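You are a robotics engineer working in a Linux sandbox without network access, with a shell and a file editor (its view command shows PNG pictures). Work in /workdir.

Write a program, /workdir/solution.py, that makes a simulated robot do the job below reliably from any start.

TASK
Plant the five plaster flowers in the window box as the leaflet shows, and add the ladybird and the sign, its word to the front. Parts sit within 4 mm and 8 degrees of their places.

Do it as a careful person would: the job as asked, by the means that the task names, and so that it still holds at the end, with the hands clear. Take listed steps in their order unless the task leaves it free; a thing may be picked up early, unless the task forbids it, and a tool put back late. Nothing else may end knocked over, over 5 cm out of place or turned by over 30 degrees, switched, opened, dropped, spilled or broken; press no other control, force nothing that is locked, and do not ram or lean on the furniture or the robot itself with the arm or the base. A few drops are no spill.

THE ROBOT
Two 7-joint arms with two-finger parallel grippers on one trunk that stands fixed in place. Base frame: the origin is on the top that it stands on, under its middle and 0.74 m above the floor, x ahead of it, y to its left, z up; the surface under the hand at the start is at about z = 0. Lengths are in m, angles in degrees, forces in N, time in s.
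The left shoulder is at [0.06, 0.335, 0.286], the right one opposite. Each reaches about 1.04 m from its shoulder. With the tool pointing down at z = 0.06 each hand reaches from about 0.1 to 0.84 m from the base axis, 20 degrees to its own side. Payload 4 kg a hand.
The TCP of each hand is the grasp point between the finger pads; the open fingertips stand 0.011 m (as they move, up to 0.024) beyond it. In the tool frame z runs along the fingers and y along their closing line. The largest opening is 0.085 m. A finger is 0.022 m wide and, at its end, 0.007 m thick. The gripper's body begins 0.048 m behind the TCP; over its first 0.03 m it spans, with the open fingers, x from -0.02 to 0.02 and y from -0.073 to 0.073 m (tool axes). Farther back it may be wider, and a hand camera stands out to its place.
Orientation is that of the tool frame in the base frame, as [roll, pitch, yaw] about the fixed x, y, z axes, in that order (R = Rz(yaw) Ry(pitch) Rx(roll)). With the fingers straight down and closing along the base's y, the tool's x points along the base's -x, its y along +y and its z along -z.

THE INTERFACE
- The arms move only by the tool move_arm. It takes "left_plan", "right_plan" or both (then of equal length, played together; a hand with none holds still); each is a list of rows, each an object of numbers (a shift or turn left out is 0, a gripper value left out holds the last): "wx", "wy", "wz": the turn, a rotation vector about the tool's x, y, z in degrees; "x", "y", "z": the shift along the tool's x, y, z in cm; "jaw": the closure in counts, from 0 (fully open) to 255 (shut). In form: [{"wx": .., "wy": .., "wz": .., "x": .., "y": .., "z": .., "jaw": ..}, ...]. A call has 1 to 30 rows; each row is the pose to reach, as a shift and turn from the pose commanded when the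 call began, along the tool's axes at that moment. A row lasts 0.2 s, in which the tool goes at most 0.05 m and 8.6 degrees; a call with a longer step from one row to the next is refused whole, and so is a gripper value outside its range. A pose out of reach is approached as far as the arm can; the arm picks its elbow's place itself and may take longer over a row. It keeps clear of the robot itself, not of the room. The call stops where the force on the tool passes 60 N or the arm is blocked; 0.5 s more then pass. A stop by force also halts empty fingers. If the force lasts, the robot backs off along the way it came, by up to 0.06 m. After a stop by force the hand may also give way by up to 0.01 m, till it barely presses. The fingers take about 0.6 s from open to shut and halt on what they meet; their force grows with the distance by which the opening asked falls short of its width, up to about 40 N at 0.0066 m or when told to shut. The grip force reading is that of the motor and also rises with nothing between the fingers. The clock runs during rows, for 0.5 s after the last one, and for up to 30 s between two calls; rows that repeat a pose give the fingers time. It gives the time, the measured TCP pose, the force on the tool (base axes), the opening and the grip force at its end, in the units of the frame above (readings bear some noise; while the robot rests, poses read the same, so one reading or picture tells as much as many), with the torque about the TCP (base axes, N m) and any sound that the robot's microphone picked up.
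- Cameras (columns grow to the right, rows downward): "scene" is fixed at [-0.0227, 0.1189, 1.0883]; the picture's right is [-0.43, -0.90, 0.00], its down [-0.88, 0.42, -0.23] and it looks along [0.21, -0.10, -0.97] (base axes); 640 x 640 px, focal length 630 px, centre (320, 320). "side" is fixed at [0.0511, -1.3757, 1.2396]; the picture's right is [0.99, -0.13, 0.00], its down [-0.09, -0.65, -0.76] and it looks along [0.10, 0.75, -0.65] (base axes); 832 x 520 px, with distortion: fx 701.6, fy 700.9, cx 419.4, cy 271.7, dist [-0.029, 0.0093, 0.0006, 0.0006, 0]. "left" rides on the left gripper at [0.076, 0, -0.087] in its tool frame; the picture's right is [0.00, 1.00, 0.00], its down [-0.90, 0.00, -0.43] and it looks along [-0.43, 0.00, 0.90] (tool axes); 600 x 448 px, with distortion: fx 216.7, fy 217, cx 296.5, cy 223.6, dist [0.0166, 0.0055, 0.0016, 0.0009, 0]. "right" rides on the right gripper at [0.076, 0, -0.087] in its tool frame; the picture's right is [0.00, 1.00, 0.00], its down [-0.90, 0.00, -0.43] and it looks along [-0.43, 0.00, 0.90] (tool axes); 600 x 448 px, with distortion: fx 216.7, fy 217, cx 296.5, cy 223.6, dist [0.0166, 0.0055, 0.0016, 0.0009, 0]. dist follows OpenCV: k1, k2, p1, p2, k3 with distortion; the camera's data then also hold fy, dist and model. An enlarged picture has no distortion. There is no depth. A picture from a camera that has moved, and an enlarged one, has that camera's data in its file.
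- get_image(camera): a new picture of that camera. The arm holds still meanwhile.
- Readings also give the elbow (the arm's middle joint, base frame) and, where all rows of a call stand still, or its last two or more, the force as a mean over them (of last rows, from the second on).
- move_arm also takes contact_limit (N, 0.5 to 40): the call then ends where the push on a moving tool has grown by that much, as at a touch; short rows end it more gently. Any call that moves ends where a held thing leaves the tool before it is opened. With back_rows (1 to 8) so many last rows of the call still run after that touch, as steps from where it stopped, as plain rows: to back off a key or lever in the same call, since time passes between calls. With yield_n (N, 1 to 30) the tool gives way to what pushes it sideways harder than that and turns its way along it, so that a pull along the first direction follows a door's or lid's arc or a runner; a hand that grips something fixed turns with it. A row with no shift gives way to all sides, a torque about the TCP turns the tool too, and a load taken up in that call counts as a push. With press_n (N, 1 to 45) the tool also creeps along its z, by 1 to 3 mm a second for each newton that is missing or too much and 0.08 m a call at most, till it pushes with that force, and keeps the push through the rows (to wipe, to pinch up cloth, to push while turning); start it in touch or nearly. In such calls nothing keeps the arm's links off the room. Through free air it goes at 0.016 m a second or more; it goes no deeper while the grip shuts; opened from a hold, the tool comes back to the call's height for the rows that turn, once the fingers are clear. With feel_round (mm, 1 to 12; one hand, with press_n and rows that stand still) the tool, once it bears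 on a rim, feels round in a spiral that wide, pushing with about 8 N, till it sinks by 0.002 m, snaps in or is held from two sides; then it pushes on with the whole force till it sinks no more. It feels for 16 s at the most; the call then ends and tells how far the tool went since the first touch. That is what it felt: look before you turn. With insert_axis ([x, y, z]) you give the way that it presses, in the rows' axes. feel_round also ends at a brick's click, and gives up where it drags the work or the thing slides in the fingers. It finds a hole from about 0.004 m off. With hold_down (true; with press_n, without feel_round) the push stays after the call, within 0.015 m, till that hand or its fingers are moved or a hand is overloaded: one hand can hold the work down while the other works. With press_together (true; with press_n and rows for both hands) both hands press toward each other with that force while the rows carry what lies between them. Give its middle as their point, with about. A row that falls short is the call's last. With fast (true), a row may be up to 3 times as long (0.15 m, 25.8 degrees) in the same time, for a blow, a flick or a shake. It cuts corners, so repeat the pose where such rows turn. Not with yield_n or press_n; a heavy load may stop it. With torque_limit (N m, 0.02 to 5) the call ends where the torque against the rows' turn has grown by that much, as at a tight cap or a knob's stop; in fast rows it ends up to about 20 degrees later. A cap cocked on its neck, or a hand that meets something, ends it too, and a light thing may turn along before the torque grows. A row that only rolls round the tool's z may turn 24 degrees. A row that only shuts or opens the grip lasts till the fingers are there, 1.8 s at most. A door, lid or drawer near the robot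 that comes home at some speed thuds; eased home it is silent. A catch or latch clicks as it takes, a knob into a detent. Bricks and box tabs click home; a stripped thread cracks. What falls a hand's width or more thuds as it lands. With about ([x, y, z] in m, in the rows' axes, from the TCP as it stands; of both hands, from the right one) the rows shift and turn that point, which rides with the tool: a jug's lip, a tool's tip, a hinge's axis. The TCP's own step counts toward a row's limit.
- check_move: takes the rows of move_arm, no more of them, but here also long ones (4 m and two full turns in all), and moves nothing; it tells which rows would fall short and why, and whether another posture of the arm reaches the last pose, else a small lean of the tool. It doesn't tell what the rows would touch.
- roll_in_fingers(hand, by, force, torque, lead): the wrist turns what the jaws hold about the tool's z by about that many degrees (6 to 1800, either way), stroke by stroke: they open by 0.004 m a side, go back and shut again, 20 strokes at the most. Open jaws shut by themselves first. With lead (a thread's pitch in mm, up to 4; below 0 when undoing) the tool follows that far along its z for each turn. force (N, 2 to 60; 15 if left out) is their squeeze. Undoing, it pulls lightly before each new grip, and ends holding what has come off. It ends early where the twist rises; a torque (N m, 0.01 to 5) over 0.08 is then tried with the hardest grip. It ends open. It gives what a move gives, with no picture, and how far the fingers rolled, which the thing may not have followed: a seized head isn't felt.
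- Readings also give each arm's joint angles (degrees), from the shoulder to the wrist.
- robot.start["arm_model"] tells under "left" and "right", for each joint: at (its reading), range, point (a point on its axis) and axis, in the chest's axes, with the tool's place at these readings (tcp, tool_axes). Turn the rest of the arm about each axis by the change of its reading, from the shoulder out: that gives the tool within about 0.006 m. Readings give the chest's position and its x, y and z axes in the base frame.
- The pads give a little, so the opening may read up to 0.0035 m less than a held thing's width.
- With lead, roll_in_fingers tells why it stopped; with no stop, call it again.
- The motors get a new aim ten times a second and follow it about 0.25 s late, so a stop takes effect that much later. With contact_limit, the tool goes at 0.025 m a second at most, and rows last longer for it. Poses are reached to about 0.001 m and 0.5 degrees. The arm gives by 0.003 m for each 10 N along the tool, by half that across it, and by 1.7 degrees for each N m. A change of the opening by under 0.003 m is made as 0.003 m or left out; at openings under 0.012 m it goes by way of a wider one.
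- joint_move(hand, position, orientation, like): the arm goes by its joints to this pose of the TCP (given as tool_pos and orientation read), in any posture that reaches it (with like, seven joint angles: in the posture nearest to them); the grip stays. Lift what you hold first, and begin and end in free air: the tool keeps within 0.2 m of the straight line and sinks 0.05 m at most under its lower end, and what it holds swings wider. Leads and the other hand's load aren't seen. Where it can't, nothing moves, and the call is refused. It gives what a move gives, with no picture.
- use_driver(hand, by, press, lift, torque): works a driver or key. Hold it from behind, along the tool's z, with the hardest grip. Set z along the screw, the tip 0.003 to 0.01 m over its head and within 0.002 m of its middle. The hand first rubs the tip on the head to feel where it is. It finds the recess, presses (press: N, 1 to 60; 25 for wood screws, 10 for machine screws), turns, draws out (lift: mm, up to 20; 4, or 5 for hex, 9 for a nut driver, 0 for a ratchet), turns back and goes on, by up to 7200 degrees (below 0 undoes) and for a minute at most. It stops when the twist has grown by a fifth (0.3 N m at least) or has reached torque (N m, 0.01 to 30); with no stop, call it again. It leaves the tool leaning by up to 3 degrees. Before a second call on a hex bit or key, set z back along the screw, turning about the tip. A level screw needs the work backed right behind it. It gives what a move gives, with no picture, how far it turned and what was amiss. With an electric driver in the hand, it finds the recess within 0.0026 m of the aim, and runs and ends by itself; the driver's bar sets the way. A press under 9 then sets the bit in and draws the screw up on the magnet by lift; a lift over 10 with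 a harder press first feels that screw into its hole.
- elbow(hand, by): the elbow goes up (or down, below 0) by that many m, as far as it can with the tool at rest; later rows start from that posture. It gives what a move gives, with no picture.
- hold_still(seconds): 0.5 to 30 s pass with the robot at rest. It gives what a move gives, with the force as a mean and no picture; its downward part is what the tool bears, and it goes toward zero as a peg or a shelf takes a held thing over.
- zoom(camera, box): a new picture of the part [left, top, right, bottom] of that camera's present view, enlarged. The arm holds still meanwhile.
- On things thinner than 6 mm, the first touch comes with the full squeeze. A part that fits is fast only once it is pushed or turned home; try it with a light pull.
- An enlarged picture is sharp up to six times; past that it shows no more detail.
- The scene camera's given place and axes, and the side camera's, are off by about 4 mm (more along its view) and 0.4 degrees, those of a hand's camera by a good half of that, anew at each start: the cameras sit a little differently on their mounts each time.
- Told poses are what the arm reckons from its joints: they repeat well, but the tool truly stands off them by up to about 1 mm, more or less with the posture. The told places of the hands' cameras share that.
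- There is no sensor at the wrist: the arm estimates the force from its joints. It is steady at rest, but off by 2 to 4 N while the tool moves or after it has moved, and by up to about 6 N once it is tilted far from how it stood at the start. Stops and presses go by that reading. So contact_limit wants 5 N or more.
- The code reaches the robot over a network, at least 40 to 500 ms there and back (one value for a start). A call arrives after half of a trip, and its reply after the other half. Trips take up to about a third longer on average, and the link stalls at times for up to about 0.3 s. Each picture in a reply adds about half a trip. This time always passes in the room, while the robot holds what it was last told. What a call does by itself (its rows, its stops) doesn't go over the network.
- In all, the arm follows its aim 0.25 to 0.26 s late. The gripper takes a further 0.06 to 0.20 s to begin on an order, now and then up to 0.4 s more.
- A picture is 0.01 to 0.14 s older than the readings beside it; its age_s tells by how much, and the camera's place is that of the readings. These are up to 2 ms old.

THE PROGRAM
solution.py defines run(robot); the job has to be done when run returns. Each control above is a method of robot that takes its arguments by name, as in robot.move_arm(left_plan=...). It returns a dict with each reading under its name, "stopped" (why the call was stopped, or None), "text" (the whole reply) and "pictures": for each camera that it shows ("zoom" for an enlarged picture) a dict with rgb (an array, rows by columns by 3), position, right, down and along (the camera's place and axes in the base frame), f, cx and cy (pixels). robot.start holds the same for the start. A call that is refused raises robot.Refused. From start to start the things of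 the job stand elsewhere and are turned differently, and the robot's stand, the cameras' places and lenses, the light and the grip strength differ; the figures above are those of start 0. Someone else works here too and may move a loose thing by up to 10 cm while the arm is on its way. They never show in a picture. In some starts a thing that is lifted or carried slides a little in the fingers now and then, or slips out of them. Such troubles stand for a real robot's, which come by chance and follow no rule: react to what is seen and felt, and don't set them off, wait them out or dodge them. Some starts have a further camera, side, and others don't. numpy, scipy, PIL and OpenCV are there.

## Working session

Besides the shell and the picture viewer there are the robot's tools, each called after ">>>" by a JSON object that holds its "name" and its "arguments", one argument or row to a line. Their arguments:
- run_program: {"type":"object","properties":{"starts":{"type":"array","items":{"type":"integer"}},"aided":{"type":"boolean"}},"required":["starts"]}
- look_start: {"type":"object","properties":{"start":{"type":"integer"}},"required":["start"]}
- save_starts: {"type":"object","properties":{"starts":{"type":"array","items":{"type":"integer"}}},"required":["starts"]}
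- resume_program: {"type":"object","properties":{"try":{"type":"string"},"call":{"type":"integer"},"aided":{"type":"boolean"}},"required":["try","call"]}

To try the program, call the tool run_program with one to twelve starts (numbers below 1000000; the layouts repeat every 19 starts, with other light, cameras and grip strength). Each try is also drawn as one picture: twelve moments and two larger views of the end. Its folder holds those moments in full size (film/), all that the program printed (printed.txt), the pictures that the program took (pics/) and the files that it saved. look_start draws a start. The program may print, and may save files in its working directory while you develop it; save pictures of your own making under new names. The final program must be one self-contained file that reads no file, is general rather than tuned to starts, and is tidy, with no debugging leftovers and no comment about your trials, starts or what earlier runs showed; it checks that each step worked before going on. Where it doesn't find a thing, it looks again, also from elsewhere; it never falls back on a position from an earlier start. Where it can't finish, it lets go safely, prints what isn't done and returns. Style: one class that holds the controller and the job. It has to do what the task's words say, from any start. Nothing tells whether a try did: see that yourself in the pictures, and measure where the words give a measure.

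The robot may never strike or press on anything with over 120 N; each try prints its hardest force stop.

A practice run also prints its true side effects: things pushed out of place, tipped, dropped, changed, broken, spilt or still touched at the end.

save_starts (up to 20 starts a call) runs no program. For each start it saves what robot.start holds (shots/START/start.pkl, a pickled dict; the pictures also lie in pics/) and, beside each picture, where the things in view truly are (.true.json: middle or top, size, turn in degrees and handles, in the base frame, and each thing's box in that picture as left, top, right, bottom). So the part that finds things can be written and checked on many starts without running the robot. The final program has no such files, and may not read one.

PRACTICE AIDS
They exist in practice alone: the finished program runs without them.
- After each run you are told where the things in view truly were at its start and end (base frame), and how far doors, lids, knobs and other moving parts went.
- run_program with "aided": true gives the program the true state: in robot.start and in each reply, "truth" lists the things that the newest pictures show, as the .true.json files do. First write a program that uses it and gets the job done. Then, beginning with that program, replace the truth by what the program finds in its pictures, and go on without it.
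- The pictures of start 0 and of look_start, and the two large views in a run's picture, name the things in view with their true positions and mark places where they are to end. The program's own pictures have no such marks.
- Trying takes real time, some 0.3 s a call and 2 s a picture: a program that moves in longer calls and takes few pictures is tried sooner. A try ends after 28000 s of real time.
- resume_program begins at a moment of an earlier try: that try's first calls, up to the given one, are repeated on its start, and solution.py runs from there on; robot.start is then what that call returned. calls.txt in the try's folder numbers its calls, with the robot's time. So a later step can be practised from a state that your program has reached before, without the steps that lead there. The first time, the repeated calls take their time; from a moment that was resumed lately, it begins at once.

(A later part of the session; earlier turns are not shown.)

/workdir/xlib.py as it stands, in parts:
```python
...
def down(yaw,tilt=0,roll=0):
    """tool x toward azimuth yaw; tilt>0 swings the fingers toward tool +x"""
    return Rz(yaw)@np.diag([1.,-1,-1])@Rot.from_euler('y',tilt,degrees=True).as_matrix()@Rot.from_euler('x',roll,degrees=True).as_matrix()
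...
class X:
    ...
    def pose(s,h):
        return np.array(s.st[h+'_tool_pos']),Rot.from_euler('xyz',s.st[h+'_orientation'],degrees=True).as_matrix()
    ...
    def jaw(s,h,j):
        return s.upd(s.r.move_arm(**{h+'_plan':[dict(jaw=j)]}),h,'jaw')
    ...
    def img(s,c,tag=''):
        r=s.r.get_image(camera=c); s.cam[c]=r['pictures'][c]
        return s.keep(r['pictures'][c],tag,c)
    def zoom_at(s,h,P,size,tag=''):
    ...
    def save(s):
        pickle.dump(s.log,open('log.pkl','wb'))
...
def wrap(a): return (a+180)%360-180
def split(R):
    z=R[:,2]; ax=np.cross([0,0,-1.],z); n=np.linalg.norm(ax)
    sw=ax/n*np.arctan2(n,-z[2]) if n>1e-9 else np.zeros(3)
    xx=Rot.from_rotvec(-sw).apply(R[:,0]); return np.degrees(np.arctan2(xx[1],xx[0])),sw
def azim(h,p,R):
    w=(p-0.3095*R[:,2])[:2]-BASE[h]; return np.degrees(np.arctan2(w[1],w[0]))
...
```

```bash
cd /workdir; cat >> xlib.py <<'E'
def rod(a,t):
    K=np.array([[0,-a[2],a[1]],[a[2],0,-a[0]],[-a[1],a[0],0]]); return np.eye(3)+np.sin(t)*K+(1-np.cos(t))*K@K
def fkm(m,q):
    R=np.eye(3); t=np.array([0,0,0.286]); P=[];A=[]
    for i in range(7):
        p=np.array(m['point'][i]);a=np.array(m['axis'][i],float);a/=np.linalg.norm(a)
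        P.append(R@p+t);A.append(R@a); r=rod(a,q[i]-np.radians(m['at'][i])); t=t+R@(p-r@p); R=R@r
    tcp=R@m['tcp']+t; P=np.array(P);A=np.array(A)
    return tcp,R@np.array(m['tool_axes']).T,np.vstack([np.cross(A,tcp-P).T,A.T]),P
def canon(m,h,p,R):
    sg=1 if h=='right' else -1; az=azim(h,np.array(p),R)
    q=np.radians([sg*az,25,0,110,0,45,sg*wrap(split(R)[0]-az)]); k=[0,1,3,4,5,6]
    for it in range(40):
        t,Rr,Jm,_=fkm(m,q); e=np.r_[p-t,Rot.from_matrix(R@Rr.T).as_rotvec()]; Jm=Jm[:,k]
        d=Jm.T@np.linalg.solve(Jm@Jm.T+1e-5*np.eye(6),e); q[k]+=d/max(1,np.abs(d).max()/0.3)
    return np.degrees(q)
E
cat > e5.py <<'E'
def run(robot):
    x=X(robot); t0=time.time(); print('T0',t0); AM=robot.start['arm_model']
    def jm(h,p,R):
        q=canon(AM[h],h,np.array(p),R); print('like',q.round(1)); t=time.time(); x.jm(h,p,R,q); print('   real',round(time.time()-t,1))
    jm('left',[0.38,0.28,0.30],down(60))
    jm('right',[0.38,-0.2,0.30],down(60))
    jm('right',[0.38,-0.2,0.30],down(-60))
    jm('right',[0.30,-0.1,0.15],down(160))
    jm('right',[0.30,-0.1,0.15],down(0,20))
    jm('right',[0.50,-0.3,0.20],down(0))
    jm('right',[0.20,-0.25,0.20],down(180+40,25))
    jm('right',[0.25,0.0,0.20],down(0))
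    if abs(robot.start['left_tool_pos'][1]-0.5936)<1e-3:
        for yaw in (0,90):
            if yaw: jm('right',[0.25,0.0,0.20],down(yaw))
            x.jaw('right',150)
            p0,R0=x.pose('right')
            for px,py in ((0.13,0),(0.12,0),(0.11,0),(0.10,0),(0.09,0),(0.09,-0.04),(0.07,-0.07),(0.03,-0.09),(0.0,-0.10)):
                rows=[]
                for P in ([px,py,0.2],[px,py,0.1],[px,py,0.06],[px,py,0.028]):
                    d=R0.T@(np.array(P)-p0)*100; rows.append(dict(x=d[0],y=d[1],z=d[2]))
                print(yaw,px,py,robot.check_move(right_plan=rows)['text'])
        x.zoom_at('right',[0.0,0,0.06],0.25,'post')
        jm('right',[0.2,-0.12,0.12],down(-60,-10)); x.zoom_at('right',[0.0,0,0.06],0.25,'post')
        jm('right',[0.36,-0.25,0.25],down(-90,-30)); jm('right',[0.33,-0.08,0.25],down(-90,-90)); x.zoom_at('right',[0.0,0,0.1],0.25,'post')
        for yaw in (0,90):
            jm('left',[0.33,0.30,0.22],down(yaw))
            for j in ((0,) if yaw==0 else (0,100,190)):
                x.jaw('left',j); x.zoom_at('right',[0.33,0.3,0.28],0.26,'grip')
        x.img('right','gripw')
        x.save()
    print('T1',time.time(),time.time()-t0)
E
cat xlib.py e5.py > solution.py
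```

```text
(no output)
```

>>> {"name": "run_program", "arguments": {
  "starts": [14,0,1,2,3,4],
  "aided": true
}}

```text
start 14: the program ran to its end; ended at 96 s after 46 calls; force stops 0; side effects: none; picture: runs/007_start14/film.png
truly, at the start (base frame, m): plaster planter middle [0.294, 0.152, 0.023], turned -87.0 degrees; short stem middle [0.289, 0.505, 0.052], turned -116.0 degrees; leaf pair middle [0.051, 0.459, 0.007], turned 165.0 degrees; yellow daisy head middle [0.066, 0.136, 0.011], turned -48.0 degrees; medium stem middle [0.359, 0.431, 0.065], turned -116.0 degrees; leaf pair middle [0.076, -0.068, 0.007], turned 132.0 degrees; purple bud head middle [0.421, 0.081, 0.012], turned -83.0 degrees; long stem middle [0.39, 0.494, 0.078], turned -116.0 degrees; leaf pair middle [0.174, 0.299, 0.007], turned -63.0 degrees; red rose head middle [0.429, 0.014, 0.012], turned 44.0 degrees; medium stem middle [0.345, 0.516, 0.065], turned -116.0 degrees; leaf pair middle [0.404, 0.228, 0.007], turned -65.0 degrees; blue star flower head middle [0.123, 0.015, 0.011], turned -146.0 degrees; short stem middle [0.314, 0.453, 0.052], turned -116.0 degrees; leaf pair middle [0.421, -0.077, 0.007], turned 150.0 degrees; pink daisy head middle [0.042, 0.226, 0.011], turned 140.0 degrees
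truly, at the end (base frame, m): plaster planter middle [0.294, 0.152, 0.023], turned -87.0 degrees; short stem middle [0.289, 0.505, 0.052], turned -116.0 degrees; leaf pair middle [0.051, 0.459, 0.007], turned 165.0 degrees; yellow daisy head middle [0.066, 0.136, 0.011], turned -48.0 degrees; medium stem middle [0.359, 0.431, 0.065], turned -116.0 degrees; leaf pair middle [0.076, -0.068, 0.007], turned 132.0 degrees; purple bud head middle [0.421, 0.081, 0.012], turned -83.0 degrees; long stem middle [0.39, 0.494, 0.078], turned -116.0 degrees; leaf pair middle [0.174, 0.299, 0.007], turned -63.0 degrees; red rose head middle [0.429, 0.014, 0.012], turned 44.0 degrees; medium stem middle [0.345, 0.516, 0.065], turned -116.0 degrees; leaf pair middle [0.404, 0.228, 0.007], turned -65.0 degrees; blue star flower head middle [0.123, 0.015, 0.011], turned -146.0 degrees; short stem middle [0.314, 0.453, 0.052], turned -116.0 degrees; leaf pair middle [0.421, -0.077, 0.007], turned 150.0 degrees; pink daisy head middle [0.042, 0.226, 0.011], turned 140.0 degrees
does with the tool turned by [0.0, 30.0, 0.0] degrees about the base axes)
zoom post [0, 30, 234, 362] 1.37 times; 
like [ 44.1  11.    0.  139.8 -20.8  28.3 -85.8]
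jm right t 74.8 [0.1999, -0.1198, 0.1198] [-179.9, 10.2, -59.9] q [44.0, 10.9, 0.1, 139.9, -21.3, 28.3, -85.1] e [0.1208, -0.278, 0.6989] F [0.6, 0.4, 0.5] w 0.0356 0.1 []
   real 7.1
zoom post [265, 230, 503, 448] 2.11 times; 
like [-14.2   7.5   0.  118.6 -32.1  65.7 -59.2]
jm right t 78.2 [0.3605, -0.2504, 0.2504] [-179.8, 30.1, -89.9] q [-10.3, 7.4, 4.5, 118.7, -32.7, 66.1, -58.3] e [0.113, -0.3449, 0.703] F [-1.4, 1.0, -0.6] w 0.0356 0.0 []
   real 3.6
like [-12.6  49.1   0.  138.6 -77.5  88.3   7.5]
solution.py:125: UserWarning: Gimbal lock detected. Setting third angle to zero since it is not possible to uniquely determine all angles.
  jm('right',[0.36,-0.25,0.25],down(-90,-30)); jm('right',[0.33,-0.08,0.25],down(-90,-90)); x.zoom_at('right',[0.0,0,0.1],0.25,'post')
jm right t 82.3 [0.3304, -0.0798, 0.2499] [86.4, 89.9, 176.5] q [-13.3, 49.1, -0.9, 138.4, -77.4, 87.7, 7.0] e [0.3679, -0.408, 0.561] F [-2.1, -1.1, 3.1] w 0.0356 0.0 []
   real 4.3
zoom post [175, 0, 600, 448] 1.03 times; 
like [  6.1   1.6   0.  122.7   0.   55.7  -6.1]
jm left t 86.4 [0.3296, 0.3, 0.2198] [179.9, 0.1, 0.1] q [-2.3, 1.9, -8.4, 122.5, 0.2, 55.7, -6.4] e [0.073, 0.3359, 0.7058] F [-0.2, -1.2, 1.7] w 0.0853 0.1 []
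   real 3.8
jaw left t 87.2 [0.3296, 0.3001, 0.2199] [179.9, 0.0, 0.1] q [-2.3, 1.8, -8.4, 122.4, 0.2, 55.8, -6.4] e [0.072, 0.3359, 0.7059] F [-0.3, -1.1, 1.8] w 0.0853 0.0 []
zoom grip [234, 112, 358, 236] 3.62 times; 
like [  6.1   1.6   0.  122.7   0.   55.7 -96.1]
jm left t 92.5 [0.3299, 0.3002, 0.2198] [-180.0, 0.1, 89.7] q [0.3, 1.8, -5.7, 122.6, 0.0, 55.7, -95.7] e [0.0721, 0.3352, 0.706] F [-0.8, 0.9, 0.1] w 0.0853 0.1 []
   real 4.9
jaw left t 93.3 [0.3299, 0.3002, 0.2197] [-180.0, 0.1, 89.7] q [0.3, 1.8, -5.7, 122.5, 0.0, 55.7, -95.7] e [0.0721, 0.3352, 0.706] F [-0.8, 1.0, 0.2] w 0.0853 0.1 []
zoom grip [234, 112, 358, 236] 3.62 times; 
jaw left t 94.6 [0.3299, 0.3001, 0.2197] [180.0, 0.1, 90.2] q [0.3, 1.8, -5.7, 122.6, 0.0, 55.7, -96.2] e [0.0721, 0.3352, 0.706] F [-2.0, 0.9, 0.2] w 0.0524 0.1 []
zoom grip [234, 112, 358, 236] 3.62 times; 
jaw left t 95.9 [0.3299, 0.3001, 0.2196] [180.0, 0.1, 90.2] q [0.3, 1.8, -5.7, 122.6, 0.0, 55.7, -96.2] e [0.0721, 0.3352, 0.706] F [-1.9, 1.0, 0.2] w 0.0213 0.2 []
zoom grip [234, 112, 358, 236] 3.62 times; 
T1 1798357003.819186 100.50936698913574

start 0: the program ran to its end; ended at 70 s after 8 calls; force stops 0; side effects: none; picture: runs/007_start0/film.png
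truly, at the start (base frame, m): plaster planter middle [0.319, -0.056, 0.023], turned -85.0 degrees; short stem middle [0.373, 0.19, 0.052], turned -87.0 degrees; leaf pair middle [0.351, 0.306, 0.007], turned -163.0 degrees; yellow daisy head middle [0.477, -0.196, 0.011], turned -93.0 degrees; medium stem middle [0.469, 0.16, 0.065], turned -87.0 degrees; leaf pair middle [0.204, 0.143, 0.007], turned 6.0 degrees; purple bud head middle [0.543, -0.322, 0.012], turned 13.0 degrees; long stem middle [0.466, 0.229, 0.078], turned -87.0 degrees; leaf pair middle [0.088, 0.124, 0.007], turned -165.0 degrees; red rose head middle [0.143, -0.409, 0.012], turned -28.0 degrees; medium stem middle [0.416, 0.227, 0.065], turned -87.0 degrees; leaf pair middle [0.433, -0.261, 0.007], turned 177.0 degrees; blue star flower head middle [0.137, -0.161, 0.011], turned 169.0 degrees; short stem middle [0.419, 0.157, 0.052], turned -87.0 degrees; leaf pair middle [0.263, -0.3, 0.007], turned -90.0 degrees; pink daisy head middle [0.442, -0.317, 0.011], turned 15.0 degrees
truly, at the end (base frame, m): plaster planter middle [0.319, -0.056, 0.023], turned -85.0 degrees; short stem middle [0.373, 0.19, 0.052], turned -87.0 degrees; leaf pair middle [0.351, 0.306, 0.007], turned -163.0 degrees; yellow daisy head middle [0.477, -0.196, 0.011], turned -93.0 degrees; medium stem middle [0.469, 0.16, 0.065], turned -87.0 degrees; leaf pair middle [0.204, 0.143, 0.007], turned 6.0 degrees; purple bud head middle [0.543, -0.322, 0.012], turned 13.0 degrees; long stem middle [0.466, 0.229, 0.078], turned -87.0 degrees; leaf pair middle [0.088, 0.124, 0.007], turned -165.0 degrees; red rose head middle [0.143, -0.409, 0.012], turned -28.0 degrees; medium stem middle [0.416, 0.227, 0.065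], turned -87.0 degrees; leaf pair middle [0.433, -0.261, 0.007], turned 177.0 degrees; blue star flower head middle [0.137, -0.161, 0.011], turned 169.0 degrees; short stem middle [0.419, 0.157, 0.052], turned -87.0 degrees; leaf pair middle [0.263, -0.3, 0.007], turned -90.0 degrees; pink daisy head middle [0.442, -0.317, 0.011], turned 15.0 degrees
T0 1798356906.7286537
like [  8.6   3.4   0.  104.5  -0.   72.1 -68.6]
jm left t 12.5 [0.3802, 0.2795, 0.3] [180.0, 0.2, 60.1] q [8.2, 3.4, -0.4, 104.4, -0.1, 72.2, -68.6] e [0.0861, 0.3321, 0.7059] F [1.9, 0.1, -0.8] w 0.0852 0.0 []
   real 8.7
like [ 21.9   6.2   0.  101.3   0.   72.4  38.1]
jm right t 18.7 [0.3798, -0.1995, 0.3004] [-179.9, 0.1, 60.2] q [19.8, 6.4, -2.4, 101.1, 0.3, 72.7, 37.9] e [0.105, -0.3189, 0.7041] F [-1.4, -1.0, 1.2] w 0.0852 0.1 []
   real 5.7
like [ 21.9   6.2   0.  101.3   0.   72.4 -81.9]
jm right t 25.8 [0.3798, -0.2001, 0.2995] [-179.8, -0.1, -59.8] q [21.1, 6.1, -1.0, 101.5, 0.2, 72.2, -82.0] e [0.1042, -0.3193, 0.704] F [-1.0, -1.9, -0.1] w 0.0852 0.0 []
   real 6.2
like [ 43.5  16.4   0.  120.7   0.   42.9 116.5]
jm right t 36.6 [0.2998, -0.0994, 0.1499] [-179.9, 0.2, 159.9] q [40.8, 16.5, -3.7, 120.6, 1.9, 43.0, 114.2] e [0.1538, -0.2561, 0.6891] F [-0.6, -1.6, 0.7] w 0.0852 0.1 []
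   real 8.4
like [ 59.4  11.7   0.  133.1  36.5  29.7 -90.6]
jm right t 47.9 [0.2998, -0.0999, 0.1497] [179.9, -20.0, 0.3] q [59.5, 11.7, 0.0, 133.1, 36.5, 29.8, -90.4] e [0.1081, -0.2589, 0.698] F [-1.3, -0.7, 0.5] w 0.0852 0.0 []
   real 8.9
like [ 3.7 24.   0.  96.8  0.  59.2 -3.7]
jm right t 53.2 [0.5005, -0.3002, 0.1997] [180.0, 0.1, -0.1] q [3.4, 24.1, -0.5, 96.6, 0.2, 59.4, -4.0] e [0.2321, -0.3249, 0.6699] F [-1.3, -0.9, 1.5] w 0.0852 0.1 []
   real 5.0
like [  34.1    9.2    0.   125.4    2.7   70.2 -175.5]
jm right t 62.8 [0.2, -0.2494, 0.1999] [179.8, -25.0, -139.7] q [37.7, 9.1, 4.1, 125.5, 2.2, 70.3, -174.4] e [0.117, -0.2933, 0.7012] F [-1.3, -2.7, 2.6] w 0.0852 0.1 []
   real 7.8
like [ 59.9  16.9   0.  107.8   0.   55.3 -59.8]
jm right t 69.6 [0.2501, -0.0003, 0.1999] [-180.0, 0.0, -0.1] q [58.5, 16.9, -1.8, 107.8, 0.6, 55.3, -60.6] e [0.129, -0.228, 0.6881] F [-1.0, 0.2, 0.6] w 0.0852 0.1 []
   real 8.2
T1 1798356965.9006438 59.171990156173706

start 1: the program ran to its end; ended at 61 s after 8 calls; force stops 0; side effects: none; picture: runs/007_start1/film.png
truly, at the start (base frame, m): plaster planter middle [0.304, -0.02, 0.023], turned -89.0 degrees; short stem middle [0.273, 0.264, 0.052], turned -68.0 degrees; leaf pair middle [0.085, -0.03, 0.007], turned 112.0 degrees; yellow daisy head middle [0.173, -0.073, 0.011], turned -116.0 degrees; medium stem middle [0.374, 0.267, 0.065], turned -68.0 degrees; leaf pair middle [0.011, -0.094, 0.007], turned 46.0 degrees; purple bud head middle [0.192, -0.219, 0.012], turned -124.0 degrees; long stem middle [0.348, 0.332, 0.078], turned -68.0 degrees; leaf pair middle [0.422, 0.102, 0.007], turned 150.0 degrees; red rose head middle [0.171, -0.408, 0.012], turned 110.0 degrees; medium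 stem middle [0.302, 0.313, 0.065], turned -68.0 degrees; leaf pair middle [0.41, -0.16, 0.007], turned 91.0 degrees; blue star flower head middle [0.237, -0.312, 0.011], turned -164.0 degrees; short stem middle [0.328, 0.248, 0.052], turned -68.0 degrees; leaf pair middle [0.078, 0.118, 0.007], turned -27.0 degrees; pink daisy head middle [0.282, -0.233, 0.011], turned -168.0 degrees
truly, at the end (base frame, m): plaster planter middle [0.304, -0.02, 0.023], turned -89.0 degrees; short stem middle [0.273, 0.264, 0.052], turned -68.0 degrees; leaf pair middle [0.085, -0.03, 0.007], turned 112.0 degrees; yellow daisy head middle [0.173, -0.073, 0.011], turned -116.0 degrees; medium stem middle [0.374, 0.267, 0.065], turned -68.0 degrees; leaf pair middle [0.011, -0.094, 0.007], turned 46.0 degrees; purple bud head middle [0.192, -0.219, 0.012], turned -124.0 degrees; long stem middle [0.348, 0.332, 0.078], turned -68.0 degrees; leaf pair middle [0.422, 0.102, 0.007], turned 150.0 degrees; red rose head middle [0.171, -0.408, 0.012], turned 110.0 degrees; medium stem middle [0.302, 0.313, 0.065], turned -68.0 degrees; leaf pair middle [0.41, -0.16, 0.007], turned 91.0 degrees; blue star flower head middle [0.237, -0.312, 0.011], turned -164.0 degrees; short stem middle [0.328, 0.248, 0.052], turned -68.0 degrees; leaf pair middle [0.078, 0.118, 0.007], turned -27.0 degrees; pink daisy head middle [0.282, -0.233, 0.011], turned -168.0 degrees
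T0 1798356906.2710705
like [  8.6   3.4   0.  104.5   0.   72.1 -68.6]
jm left t 5.3 [0.3795, 0.2802, 0.3004] [179.9, 0.0, 60.1] q [11.6, 3.1, 3.2, 104.7, -0.2, 72.1, -68.5] e [0.0841, 0.3311, 0.706] F [-1.1, 1.0, 0.4] w 0.0852 0.1 []
   real 6.5
like [ 21.9   6.2   0.  101.3  -0.   72.4  38.1]
jm right t 11.3 [0.3802, -0.1999, 0.2998] [179.9, -0.1, 60.1] q [21.3, 6.2, -0.7, 101.4, 0.1, 72.3, 38.1] e [0.1041, -0.3191, 0.704] F [-0.2, -0.1, 2.0] w 0.0852 0.0 []
   real 5.2
like [ 21.9   6.2   0.  101.3  -0.   72.4 -81.9]
jm right t 18.1 [0.3801, -0.2002, 0.2999] [-179.9, 0.1, -60.0] q [23.2, 6.1, 1.7, 101.5, -0.3, 72.3, -81.5] e [0.103, -0.317, 0.7042] F [0.2, -0.8, 2.5] w 0.0852 0.0 []
   real 5.5
like [ 43.5  16.3   0.  120.8  -0.   42.9 116.5]
jm right t 28.9 [0.2996, -0.1001, 0.1501] [-179.9, 0.2, 159.7] q [41.2, 16.4, -3.2, 120.7, 1.7, 43.0, 114.2] e [0.1518, -0.2558, 0.69] F [0.9, -1.5, 2.1] w 0.0852 0.1 []
   real 8.1
like [ 59.5  11.7   0.  133.1  36.5  29.7 -90.6]
jm right t 40.0 [0.3, -0.1, 0.1496] [179.9, -20.0, 0.1] q [59.9, 11.8, 0.4, 133.1, 36.3, 29.8, -90.4] e [0.1079, -0.259, 0.698] F [1.1, -0.4, 1.7] w 0.0852 0.0 []
   real 8.5
like [ 3.7 24.   0.  96.8 -0.  59.2 -3.7]
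jm right t 45.1 [0.5002, -0.2998, 0.1997] [-180.0, -0.2, 0.2] q [3.8, 23.9, 0.0, 96.9, 0.1, 59.0, -3.6] e [0.2311, -0.3242, 0.67] F [0.8, 0.7, 1.5] w 0.0852 0.1 []
   real 4.4
like [  34.1    9.2    0.   125.4    2.7   70.3 -175.5]
jm right t 54.5 [0.2001, -0.2501, 0.1996] [179.9, -25.2, -139.8] q [35.7, 9.4, 1.9, 125.4, 2.5, 70.4, -174.9] e [0.1189, -0.2939, 0.701] F [-0.2, -0.3, 1.8] w 0.0852 0.1 []
   real 7.5
like [ 59.9  16.9   0.  107.8  -0.   55.3 -59.9]
jm right t 61.1 [0.2499, 0.0002, 0.1997] [179.9, -0.1, 0.1] q [57.7, 17.1, -2.9, 107.7, 1.2, 55.4, -61.0] e [0.1301, -0.2289, 0.6878] F [0.3, 0.1, 2.0] w 0.0852 0.1 []
   real 6.8
T1 1798356958.9394145 52.668344259262085

start 2: the program ran to its end; ended at 62 s after 8 calls; force stops 0; side effects: none; picture: runs/007_start2/film.png
truly, at the start (base frame, m): plaster planter middle [0.345, 0.092, 0.023], turned -89.0 degrees; short stem middle [0.322, 0.364, 0.052], turned -91.0 degrees; leaf pair middle [0.458, 0.187, 0.007], turned -132.0 degrees; yellow daisy head middle [0.366, -0.14, 0.011], turned -135.0 degrees; medium stem middle [0.416, 0.327, 0.065], turned -91.0 degrees; leaf pair middle [0.199, 0.172, 0.007], turned -88.0 degrees; purple bud head middle [0.574, -0.25, 0.012], turned -142.0 degrees; long stem middle [0.417, 0.397, 0.078], turned -91.0 degrees; leaf pair middle [0.075, 0.208, 0.007], turned -60.0 degrees; red rose head middle [0.094, -0.036, 0.012], turned 79.0 degrees; medium stem middle [0.367, 0.398, 0.065], turned -91.0 degrees; leaf pair middle [0.463, -0.087, 0.007], turned -99.0 degrees; blue star flower head middle [0.459, -0.193, 0.011], turned -142.0 degrees; short stem middle [0.366, 0.328, 0.052], turned -91.0 degrees; leaf pair middle [0.217,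 -0.036, 0.007], turned -63.0 degrees; pink daisy head middle [0.248, 0.157, 0.011], turned -81.0 degrees
truly, at the end (base frame, m): plaster planter middle [0.345, 0.092, 0.023], turned -89.0 degrees; short stem middle [0.322, 0.364, 0.052], turned -91.0 degrees; leaf pair middle [0.458, 0.187, 0.007], turned -132.0 degrees; yellow daisy head middle [0.366, -0.14, 0.011], turned -135.0 degrees; medium stem middle [0.416, 0.327, 0.065], turned -91.0 degrees; leaf pair middle [0.199, 0.172, 0.007], turned -88.0 degrees; purple bud head middle [0.574, -0.25, 0.012], turned -142.0 degrees; long stem middle [0.417, 0.397, 0.078], turned -91.0 degrees; leaf pair middle [0.075, 0.208, 0.007], turned -60.0 degrees; red rose head middle [0.094, -0.036, 0.012], turned 79.0 degrees; medium stem middle [0.367, 0.398, 0.065], turned -91.0 degrees; leaf pair middle [0.463, -0.087, 0.007], turned -99.0 degrees; blue star flower head middle [0.459, -0.193, 0.011], turned -142.0 degrees; short stem middle [0.366, 0.328, 0.052], turned -91.0 degrees; leaf pair middle [0.217, -0.036, 0.007], turned -63.0 degrees; pink daisy head middle [0.248, 0.157, 0.011], turned -81.0 degrees
T0 1798356906.9530213
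like [  8.6   3.4   0.  104.5  -0.   72.1 -68.6]
jm left t 5.0 [0.3802, 0.2798, 0.2997] [-179.9, 0.1, 59.8] q [15.7, 3.3, 7.6, 104.6, -0.5, 72.2, -67.8] e [0.0851, 0.3279, 0.7059] F [-0.1, 0.0, -0.1] w 0.0853 0.1 []
   real 3.6
like [ 21.9   6.2   0.  101.3   0.   72.4  38.1]
jm right t 10.7 [0.3799, -0.2001, 0.3002] [179.9, 0.0, 60.0] q [22.8, 6.1, 0.9, 101.4, 0.0, 72.4, 38.2] e [0.103, -0.3178, 0.7039] F [0.8, -0.8, 0.1] w 0.0853 0.1 []
   real 5.2
like [ 21.9   6.2   0.  101.3   0.   72.4 -81.9]
jm right t 17.7 [0.3801, -0.2002, 0.2997] [-179.8, 0.0, -60.0] q [23.9, 6.0, 2.3, 101.6, -0.2, 72.1, -81.6] e [0.1029, -0.317, 0.704] F [-0.3, -0.4, 0.1] w 0.0853 0.0 []
   real 5.7
like [ 43.5  16.3   0.  120.8   0.   42.9 116.5]
jm right t 28.6 [0.3002, -0.1002, 0.1504] [179.8, 0.0, 159.9] q [41.0, 16.3, -3.0, 120.8, 1.2, 42.8, 115.2] e [0.1519, -0.257, 0.6899] F [0.1, -0.3, 0.4] w 0.0853 0.1 []
   real 8.2
like [ 59.5  11.7   0.  133.1  36.4  29.7 -90.5]
jm right t 39.9 [0.3002, -0.1002, 0.1496] [-179.9, -19.8, 0.1] q [59.7, 11.7, 0.6, 133.1, 35.9, 29.5, -89.7] e [0.1079, -0.2589, 0.6979] F [1.5, -1.0, -0.7] w 0.0853 0.0 []
   real 9.6
like [ 3.7 24.   0.  96.8  0.  59.2 -3.7]
jm right t 45.2 [0.5003, -0.3006, 0.2004] [-180.0, -0.1, 0.0] q [2.4, 23.9, -1.8, 96.8, 0.9, 59.1, -4.5] e [0.231, -0.3279, 0.6699] F [-0.6, 0.7, 0.5] w 0.0853 0.0 []
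   real 4.6
like [  34.1    9.2    0.   125.4    2.7   70.3 -175.5]
jm right t 54.8 [0.2002, -0.2499, 0.1999] [179.9, -25.3, -139.9] q [38.1, 9.3, 4.6, 125.4, 2.1, 70.4, -174.4] e [0.1169, -0.2919, 0.701] F [0.5, -1.0, -1.0] w 0.0853 0.1 []
   real 8.1
like [ 59.9  16.9   0.  107.8   0.   55.3 -59.9]
jm right t 61.6 [0.2502, 0.0001, 0.1997] [179.9, 0.2, 0.1] q [57.3, 17.2, -3.1, 107.6, 1.0, 55.5, -60.7] e [0.1311, -0.229, 0.688] F [-0.7, -1.2, 0.3] w 0.0853 0.0 []
   real 5.5
T1 1798356957.5123892 50.55936813354492

start 3: the program ran to its end; ended at 67 s after 8 calls; force stops 0; side effects: none; picture: runs/007_start3/film.png
truly, at the start (base frame, m): plaster planter middle [0.356, -0.084, 0.023], turned -91.0 degrees; short stem middle [0.22, 0.225, 0.052], turned -112.0 degrees; leaf pair middle [0.465, -0.18, 0.007], turned 45.0 degrees; yellow daisy head middle [0.241, -0.237, 0.011], turned 173.0 degrees; medium stem middle [0.296, 0.158, 0.065], turned -112.0 degrees; leaf pair middle [0.474, -0.081, 0.007], turned -98.0 degrees; purple bud head middle [0.512, -0.363, 0.012], turned -32.0 degrees; long stem middle [0.322, 0.223, 0.078], turned -112.0 degrees; leaf pair middle [0.162, -0.095, 0.007], turned -88.0 degrees; red rose head middle [0.153, -0.276, 0.012], turned 155.0 degrees; medium stem middle [0.275, 0.241, 0.065], turned -112.0 degrees; leaf pair middle [0.229, 0.024, 0.007], turned 168.0 degrees; blue star flower head middle [0.243, -0.307, 0.011], turned 105.0 degrees; short stem middle [0.249, 0.176, 0.052], turned -112.0 degrees; leaf pair middle [0.38, -0.452, 0.007], turned -165.0 degrees; pink daisy head middle [0.146, -0.169, 0.011], turned 123.0 degrees
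truly, at the end (base frame, m): plaster planter middle [0.356, -0.084, 0.023], turned -91.0 degrees; short stem middle [0.22, 0.225, 0.052], turned -112.0 degrees; leaf pair middle [0.465, -0.18, 0.007], turned 45.0 degrees; yellow daisy head middle [0.241, -0.237, 0.011], turned 173.0 degrees; medium stem middle [0.296, 0.158, 0.065], turned -112.0 degrees; leaf pair middle [0.474, -0.081, 0.007], turned -98.0 degrees; purple bud head middle [0.512, -0.363, 0.012], turned -32.0 degrees; long stem middle [0.322, 0.223, 0.078], turned -112.0 degrees; leaf pair middle [0.162, -0.095, 0.007], turned -88.0 degrees; red rose head middle [0.153, -0.276, 0.012], turned 155.0 degrees; medium stem middle [0.275, 0.241, 0.065], turned -112.0 degrees; leaf pair middle [0.229, 0.024, 0.007], turned 168.0 degrees; blue star flower head middle [0.243, -0.307, 0.011], turned 105.0 degrees; short stem middle [0.249, 0.176, 0.052], turned -112.0 degrees; leaf pair middle [0.38, -0.452, 0.007], turned -165.0 degrees; pink daisy head middle [0.146, -0.169, 0.011], turned 123.0 degrees
T0 1798356924.0518847
like [  8.6   3.4   0.  104.5   0.   72.1 -68.6]
jm left t 11.3 [0.38, 0.2802, 0.2996] [-179.7, 0.0, 59.8] q [2.3, 3.8, -6.8, 104.2, 0.5, 72.3, -69.1] e [0.0868, 0.334, 0.7059] F [-1.5, 0.2, 0.8] w 0.0853 0.2 []
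   real 8.3
like [ 21.9   6.3   0.  101.3   0.   72.5  38.1]
jm right t 17.2 [0.3802, -0.2001, 0.2999] [-179.8, -0.1, 59.9] q [17.8, 6.4, -4.3, 101.1, 0.3, 72.6, 37.7] e [0.1061, -0.3211, 0.704] F [0.2, -0.9, -0.5] w 0.0853 0.1 []
   real 5.4
like [ 21.9   6.3   0.  101.3   0.   72.5 -81.9]
jm right t 24.0 [0.3801, -0.2003, 0.2997] [-179.8, 0.1, -60.0] q [25.1, 6.0, 3.8, 101.6, -0.5, 72.2, -81.2] e [0.1022, -0.3159, 0.704] F [-0.4, -1.2, 0.3] w 0.0853 0.1 []
   real 5.8
like [ 43.6  16.4   0.  120.7   0.   42.9 116.4]
jm right t 34.6 [0.2998, -0.0996, 0.1501] [-179.9, 0.2, 159.7] q [40.6, 16.5, -4.0, 120.6, 2.0, 43.1, 113.9] e [0.154, -0.257, 0.689] F [-0.7, -0.6, 0.0] w 0.0853 0.1 []
   real 10.2
like [ 59.5  11.7   0.  133.1  36.4  29.7 -90.6]
jm right t 45.7 [0.2998, -0.1, 0.1498] [-180.0, -20.2, 0.0] q [59.4, 11.7, -0.4, 133.3, 37.2, 29.7, -91.5] e [0.108, -0.2591, 0.6977] F [-0.2, -0.7, -1.1] w 0.0853 0.1 []
   real 10.2
like [ 3.7 24.   0.  96.8  0.  59.2 -3.7]
jm right t 50.9 [0.5001, -0.2998, 0.2001] [179.7, -0.1, -0.2] q [3.7, 23.9, -0.3, 96.9, 0.5, 59.1, -4.5] e [0.2311, -0.324, 0.6701] F [-0.8, -0.4, -0.7] w 0.0853 0.0 []
   real 5.9
like [  34.1    9.2    0.   125.4    2.7   70.3 -175.5]
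jm right t 60.2 [0.2006, -0.25, 0.1996] [179.7, -24.7, -139.6] q [38.0, 8.9, 4.8, 125.7, 2.1, 70.0, -174.0] e [0.1149, -0.294, 0.701] F [1.4, 0.6, -0.5] w 0.0853 0.0 []
   real 9.1
like [ 59.9  16.9   0.  107.8   0.   55.3 -59.9]
jm right t 66.8 [0.2503, -0.0001, 0.1997] [179.9, 0.1, 0.1] q [57.7, 17.1, -2.7, 107.7, 1.0, 55.4, -60.7] e [0.1298, -0.229, 0.6881] F [-0.1, -0.5, 0.1] w 0.0853 0.1 []
   real 6.3
T1 1798356985.3891945 61.33730983734131

start 4: the program ran to its end; ended at 62 s after 8 calls; force stops 0; side effects: none; picture: runs/007_start4/film.png
truly, at the start (base frame, m): plaster planter middle [0.375, 0.032, 0.023], turned -95.0 degrees; short stem middle [0.353, 0.336, 0.052], turned -76.0 degrees; leaf pair middle [0.071, 0.203, 0.007], turned 119.0 degrees; yellow daisy head middle [0.23, -0.214, 0.011], turned -69.0 degrees; medium stem middle [0.454, 0.326, 0.065], turned -76.0 degrees; leaf pair middle [0.478, 0.134, 0.007], turned 104.0 degrees; purple bud head middle [0.449, -0.351, 0.012], turned 143.0 degrees; long stem middle [0.436, 0.394, 0.078], turned -76.0 degrees; leaf pair middle [0.215, 0.298, 0.007], turned -174.0 degrees; red rose head middle [0.402, -0.17, 0.012], turned 124.0 degrees; medium stem middle [0.388, 0.382, 0.065], turned -76.0 degrees; leaf pair middle [0.178, -0.315, 0.007], turned 146.0 degrees; blue star flower head middle [0.52, -0.24, 0.011], turned -76.0 degrees; short stem middle [0.405, 0.314, 0.052], turned -76.0 degrees; leaf pair middle [0.439, -0.258, 0.007], turned -43.0 degrees; pink daisy head middle [0.148, 0.009, 0.011], turned -54.0 degrees
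truly, at the end (base frame, m): plaster planter middle [0.375, 0.032, 0.023], turned -95.0 degrees; short stem middle [0.353, 0.336, 0.052], turned -76.0 degrees; leaf pair middle [0.071, 0.203, 0.007], turned 119.0 degrees; yellow daisy head middle [0.23, -0.214, 0.011], turned -69.0 degrees; medium stem middle [0.454, 0.326, 0.065], turned -76.0 degrees; leaf pair middle [0.478, 0.134, 0.007], turned 104.0 degrees; purple bud head middle [0.449, -0.351, 0.012], turned 143.0 degrees; long stem middle [0.436, 0.394, 0.078], turned -76.0 degrees; leaf pair middle [0.215, 0.298, 0.007], turned -174.0 degrees; red rose head middle [0.402, -0.17, 0.012], turned 124.0 degrees; medium stem middle [0.388, 0.382, 0.065], turned -76.0 degrees; leaf pair middle [0.178, -0.315, 0.007], turned 146.0 degrees; blue star flower head middle [0.52, -0.24, 0.011], turned -76.0 degrees; short stem middle [0.405, 0.314, 0.052], turned -76.0 degrees; leaf pair middle [0.439, -0.258, 0.007], turned -43.0 degrees; pink daisy head middle [0.148, 0.009, 0.011], turned -54.0 degrees
T0 1798356928.6528206
like [  8.6   3.4   0.  104.5   0.   72.1 -68.6]
jm left t 5.1 [0.3805, 0.2798, 0.3002] [179.9, 0.2, 60.1] q [13.1, 3.3, 5.0, 104.5, -0.5, 72.2, -68.1] e [0.085, 0.3299, 0.7061] F [-1.2, -1.1, 2.6] w 0.0853 0.0 []
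   real 3.5
like [ 21.9   6.2   0.  101.3   0.   72.5  38.1]
jm right t 11.1 [0.3803, -0.2006, 0.2997] [-179.9, 0.1, 60.2] q [25.7, 6.2, 4.4, 101.4, -0.5, 72.6, 39.0] e [0.104, -0.3149, 0.704] F [-1.1, -0.1, 1.6] w 0.0853 0.1 []
   real 4.5
like [ 21.9   6.2   0.  101.3   0.   72.5 -81.9]
jm right t 18.2 [0.3799, -0.1999, 0.2994] [-179.9, -0.1, -60.1] q [22.3, 6.2, 0.4, 101.4, 0.1, 72.3, -82.1] e [0.104, -0.318, 0.7042] F [-1.5, -2.7, -0.6] w 0.0853 0.0 []
   real 5.6
like [ 43.6  16.3   0.  120.7   0.   42.9 116.4]
jm right t 29.1 [0.3001, -0.1003, 0.1502] [179.9, 0.0, 159.8] q [40.1, 16.4, -4.1, 120.7, 1.7, 42.9, 114.6] e [0.154, -0.2578, 0.69] F [0.0, -2.0, 0.6] w 0.0853 0.1 []
   real 7.9
like [ 59.5  11.7   0.  133.1  36.4  29.7 -90.5]
jm right t 40.4 [0.3004, -0.0998, 0.1497] [179.7, -19.9, 0.2] q [59.8, 11.8, 0.4, 133.0, 36.2, 29.9, -90.1] e [0.108, -0.2579, 0.698] F [-0.4, -1.4, 0.8] w 0.0853 0.0 []
   real 8.3
like [ 3.7 24.   0.  96.8  0.  59.2 -3.7]
jm right t 45.8 [0.5004, -0.3001, 0.1996] [180.0, 0.1, -0.1] q [3.8, 24.1, 0.1, 96.7, 0.0, 59.3, -3.8] e [0.232, -0.324, 0.67] F [-4.0, -1.4, 0.5] w 0.0853 0.1 []
   real 6.1
like [  34.1    9.2    0.   125.4    2.7   70.3 -175.5]
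jm right t 55.4 [0.2001, -0.2502, 0.1999] [-179.9, -25.1, -139.8] q [36.3, 9.2, 2.4, 125.5, 2.5, 70.3, -175.0] e [0.118, -0.2941, 0.701] F [-0.9, -3.7, 0.5] w 0.0853 0.0 []
   real 10.3
like [ 59.9  16.9   0.  107.8   0.   55.3 -59.9]
jm right t 62.2 [0.2502, -0.0007, 0.1997] [-179.8, 0.1, -0.2] q [58.6, 16.9, -1.3, 107.9, 0.2, 55.1, -60.2] e [0.128, -0.2292, 0.6892] F [-2.1, -2.9, 0.1] w 0.0853 0.1 []
   real 6.2
T1 1798356981.084467 52.43164658546448
```

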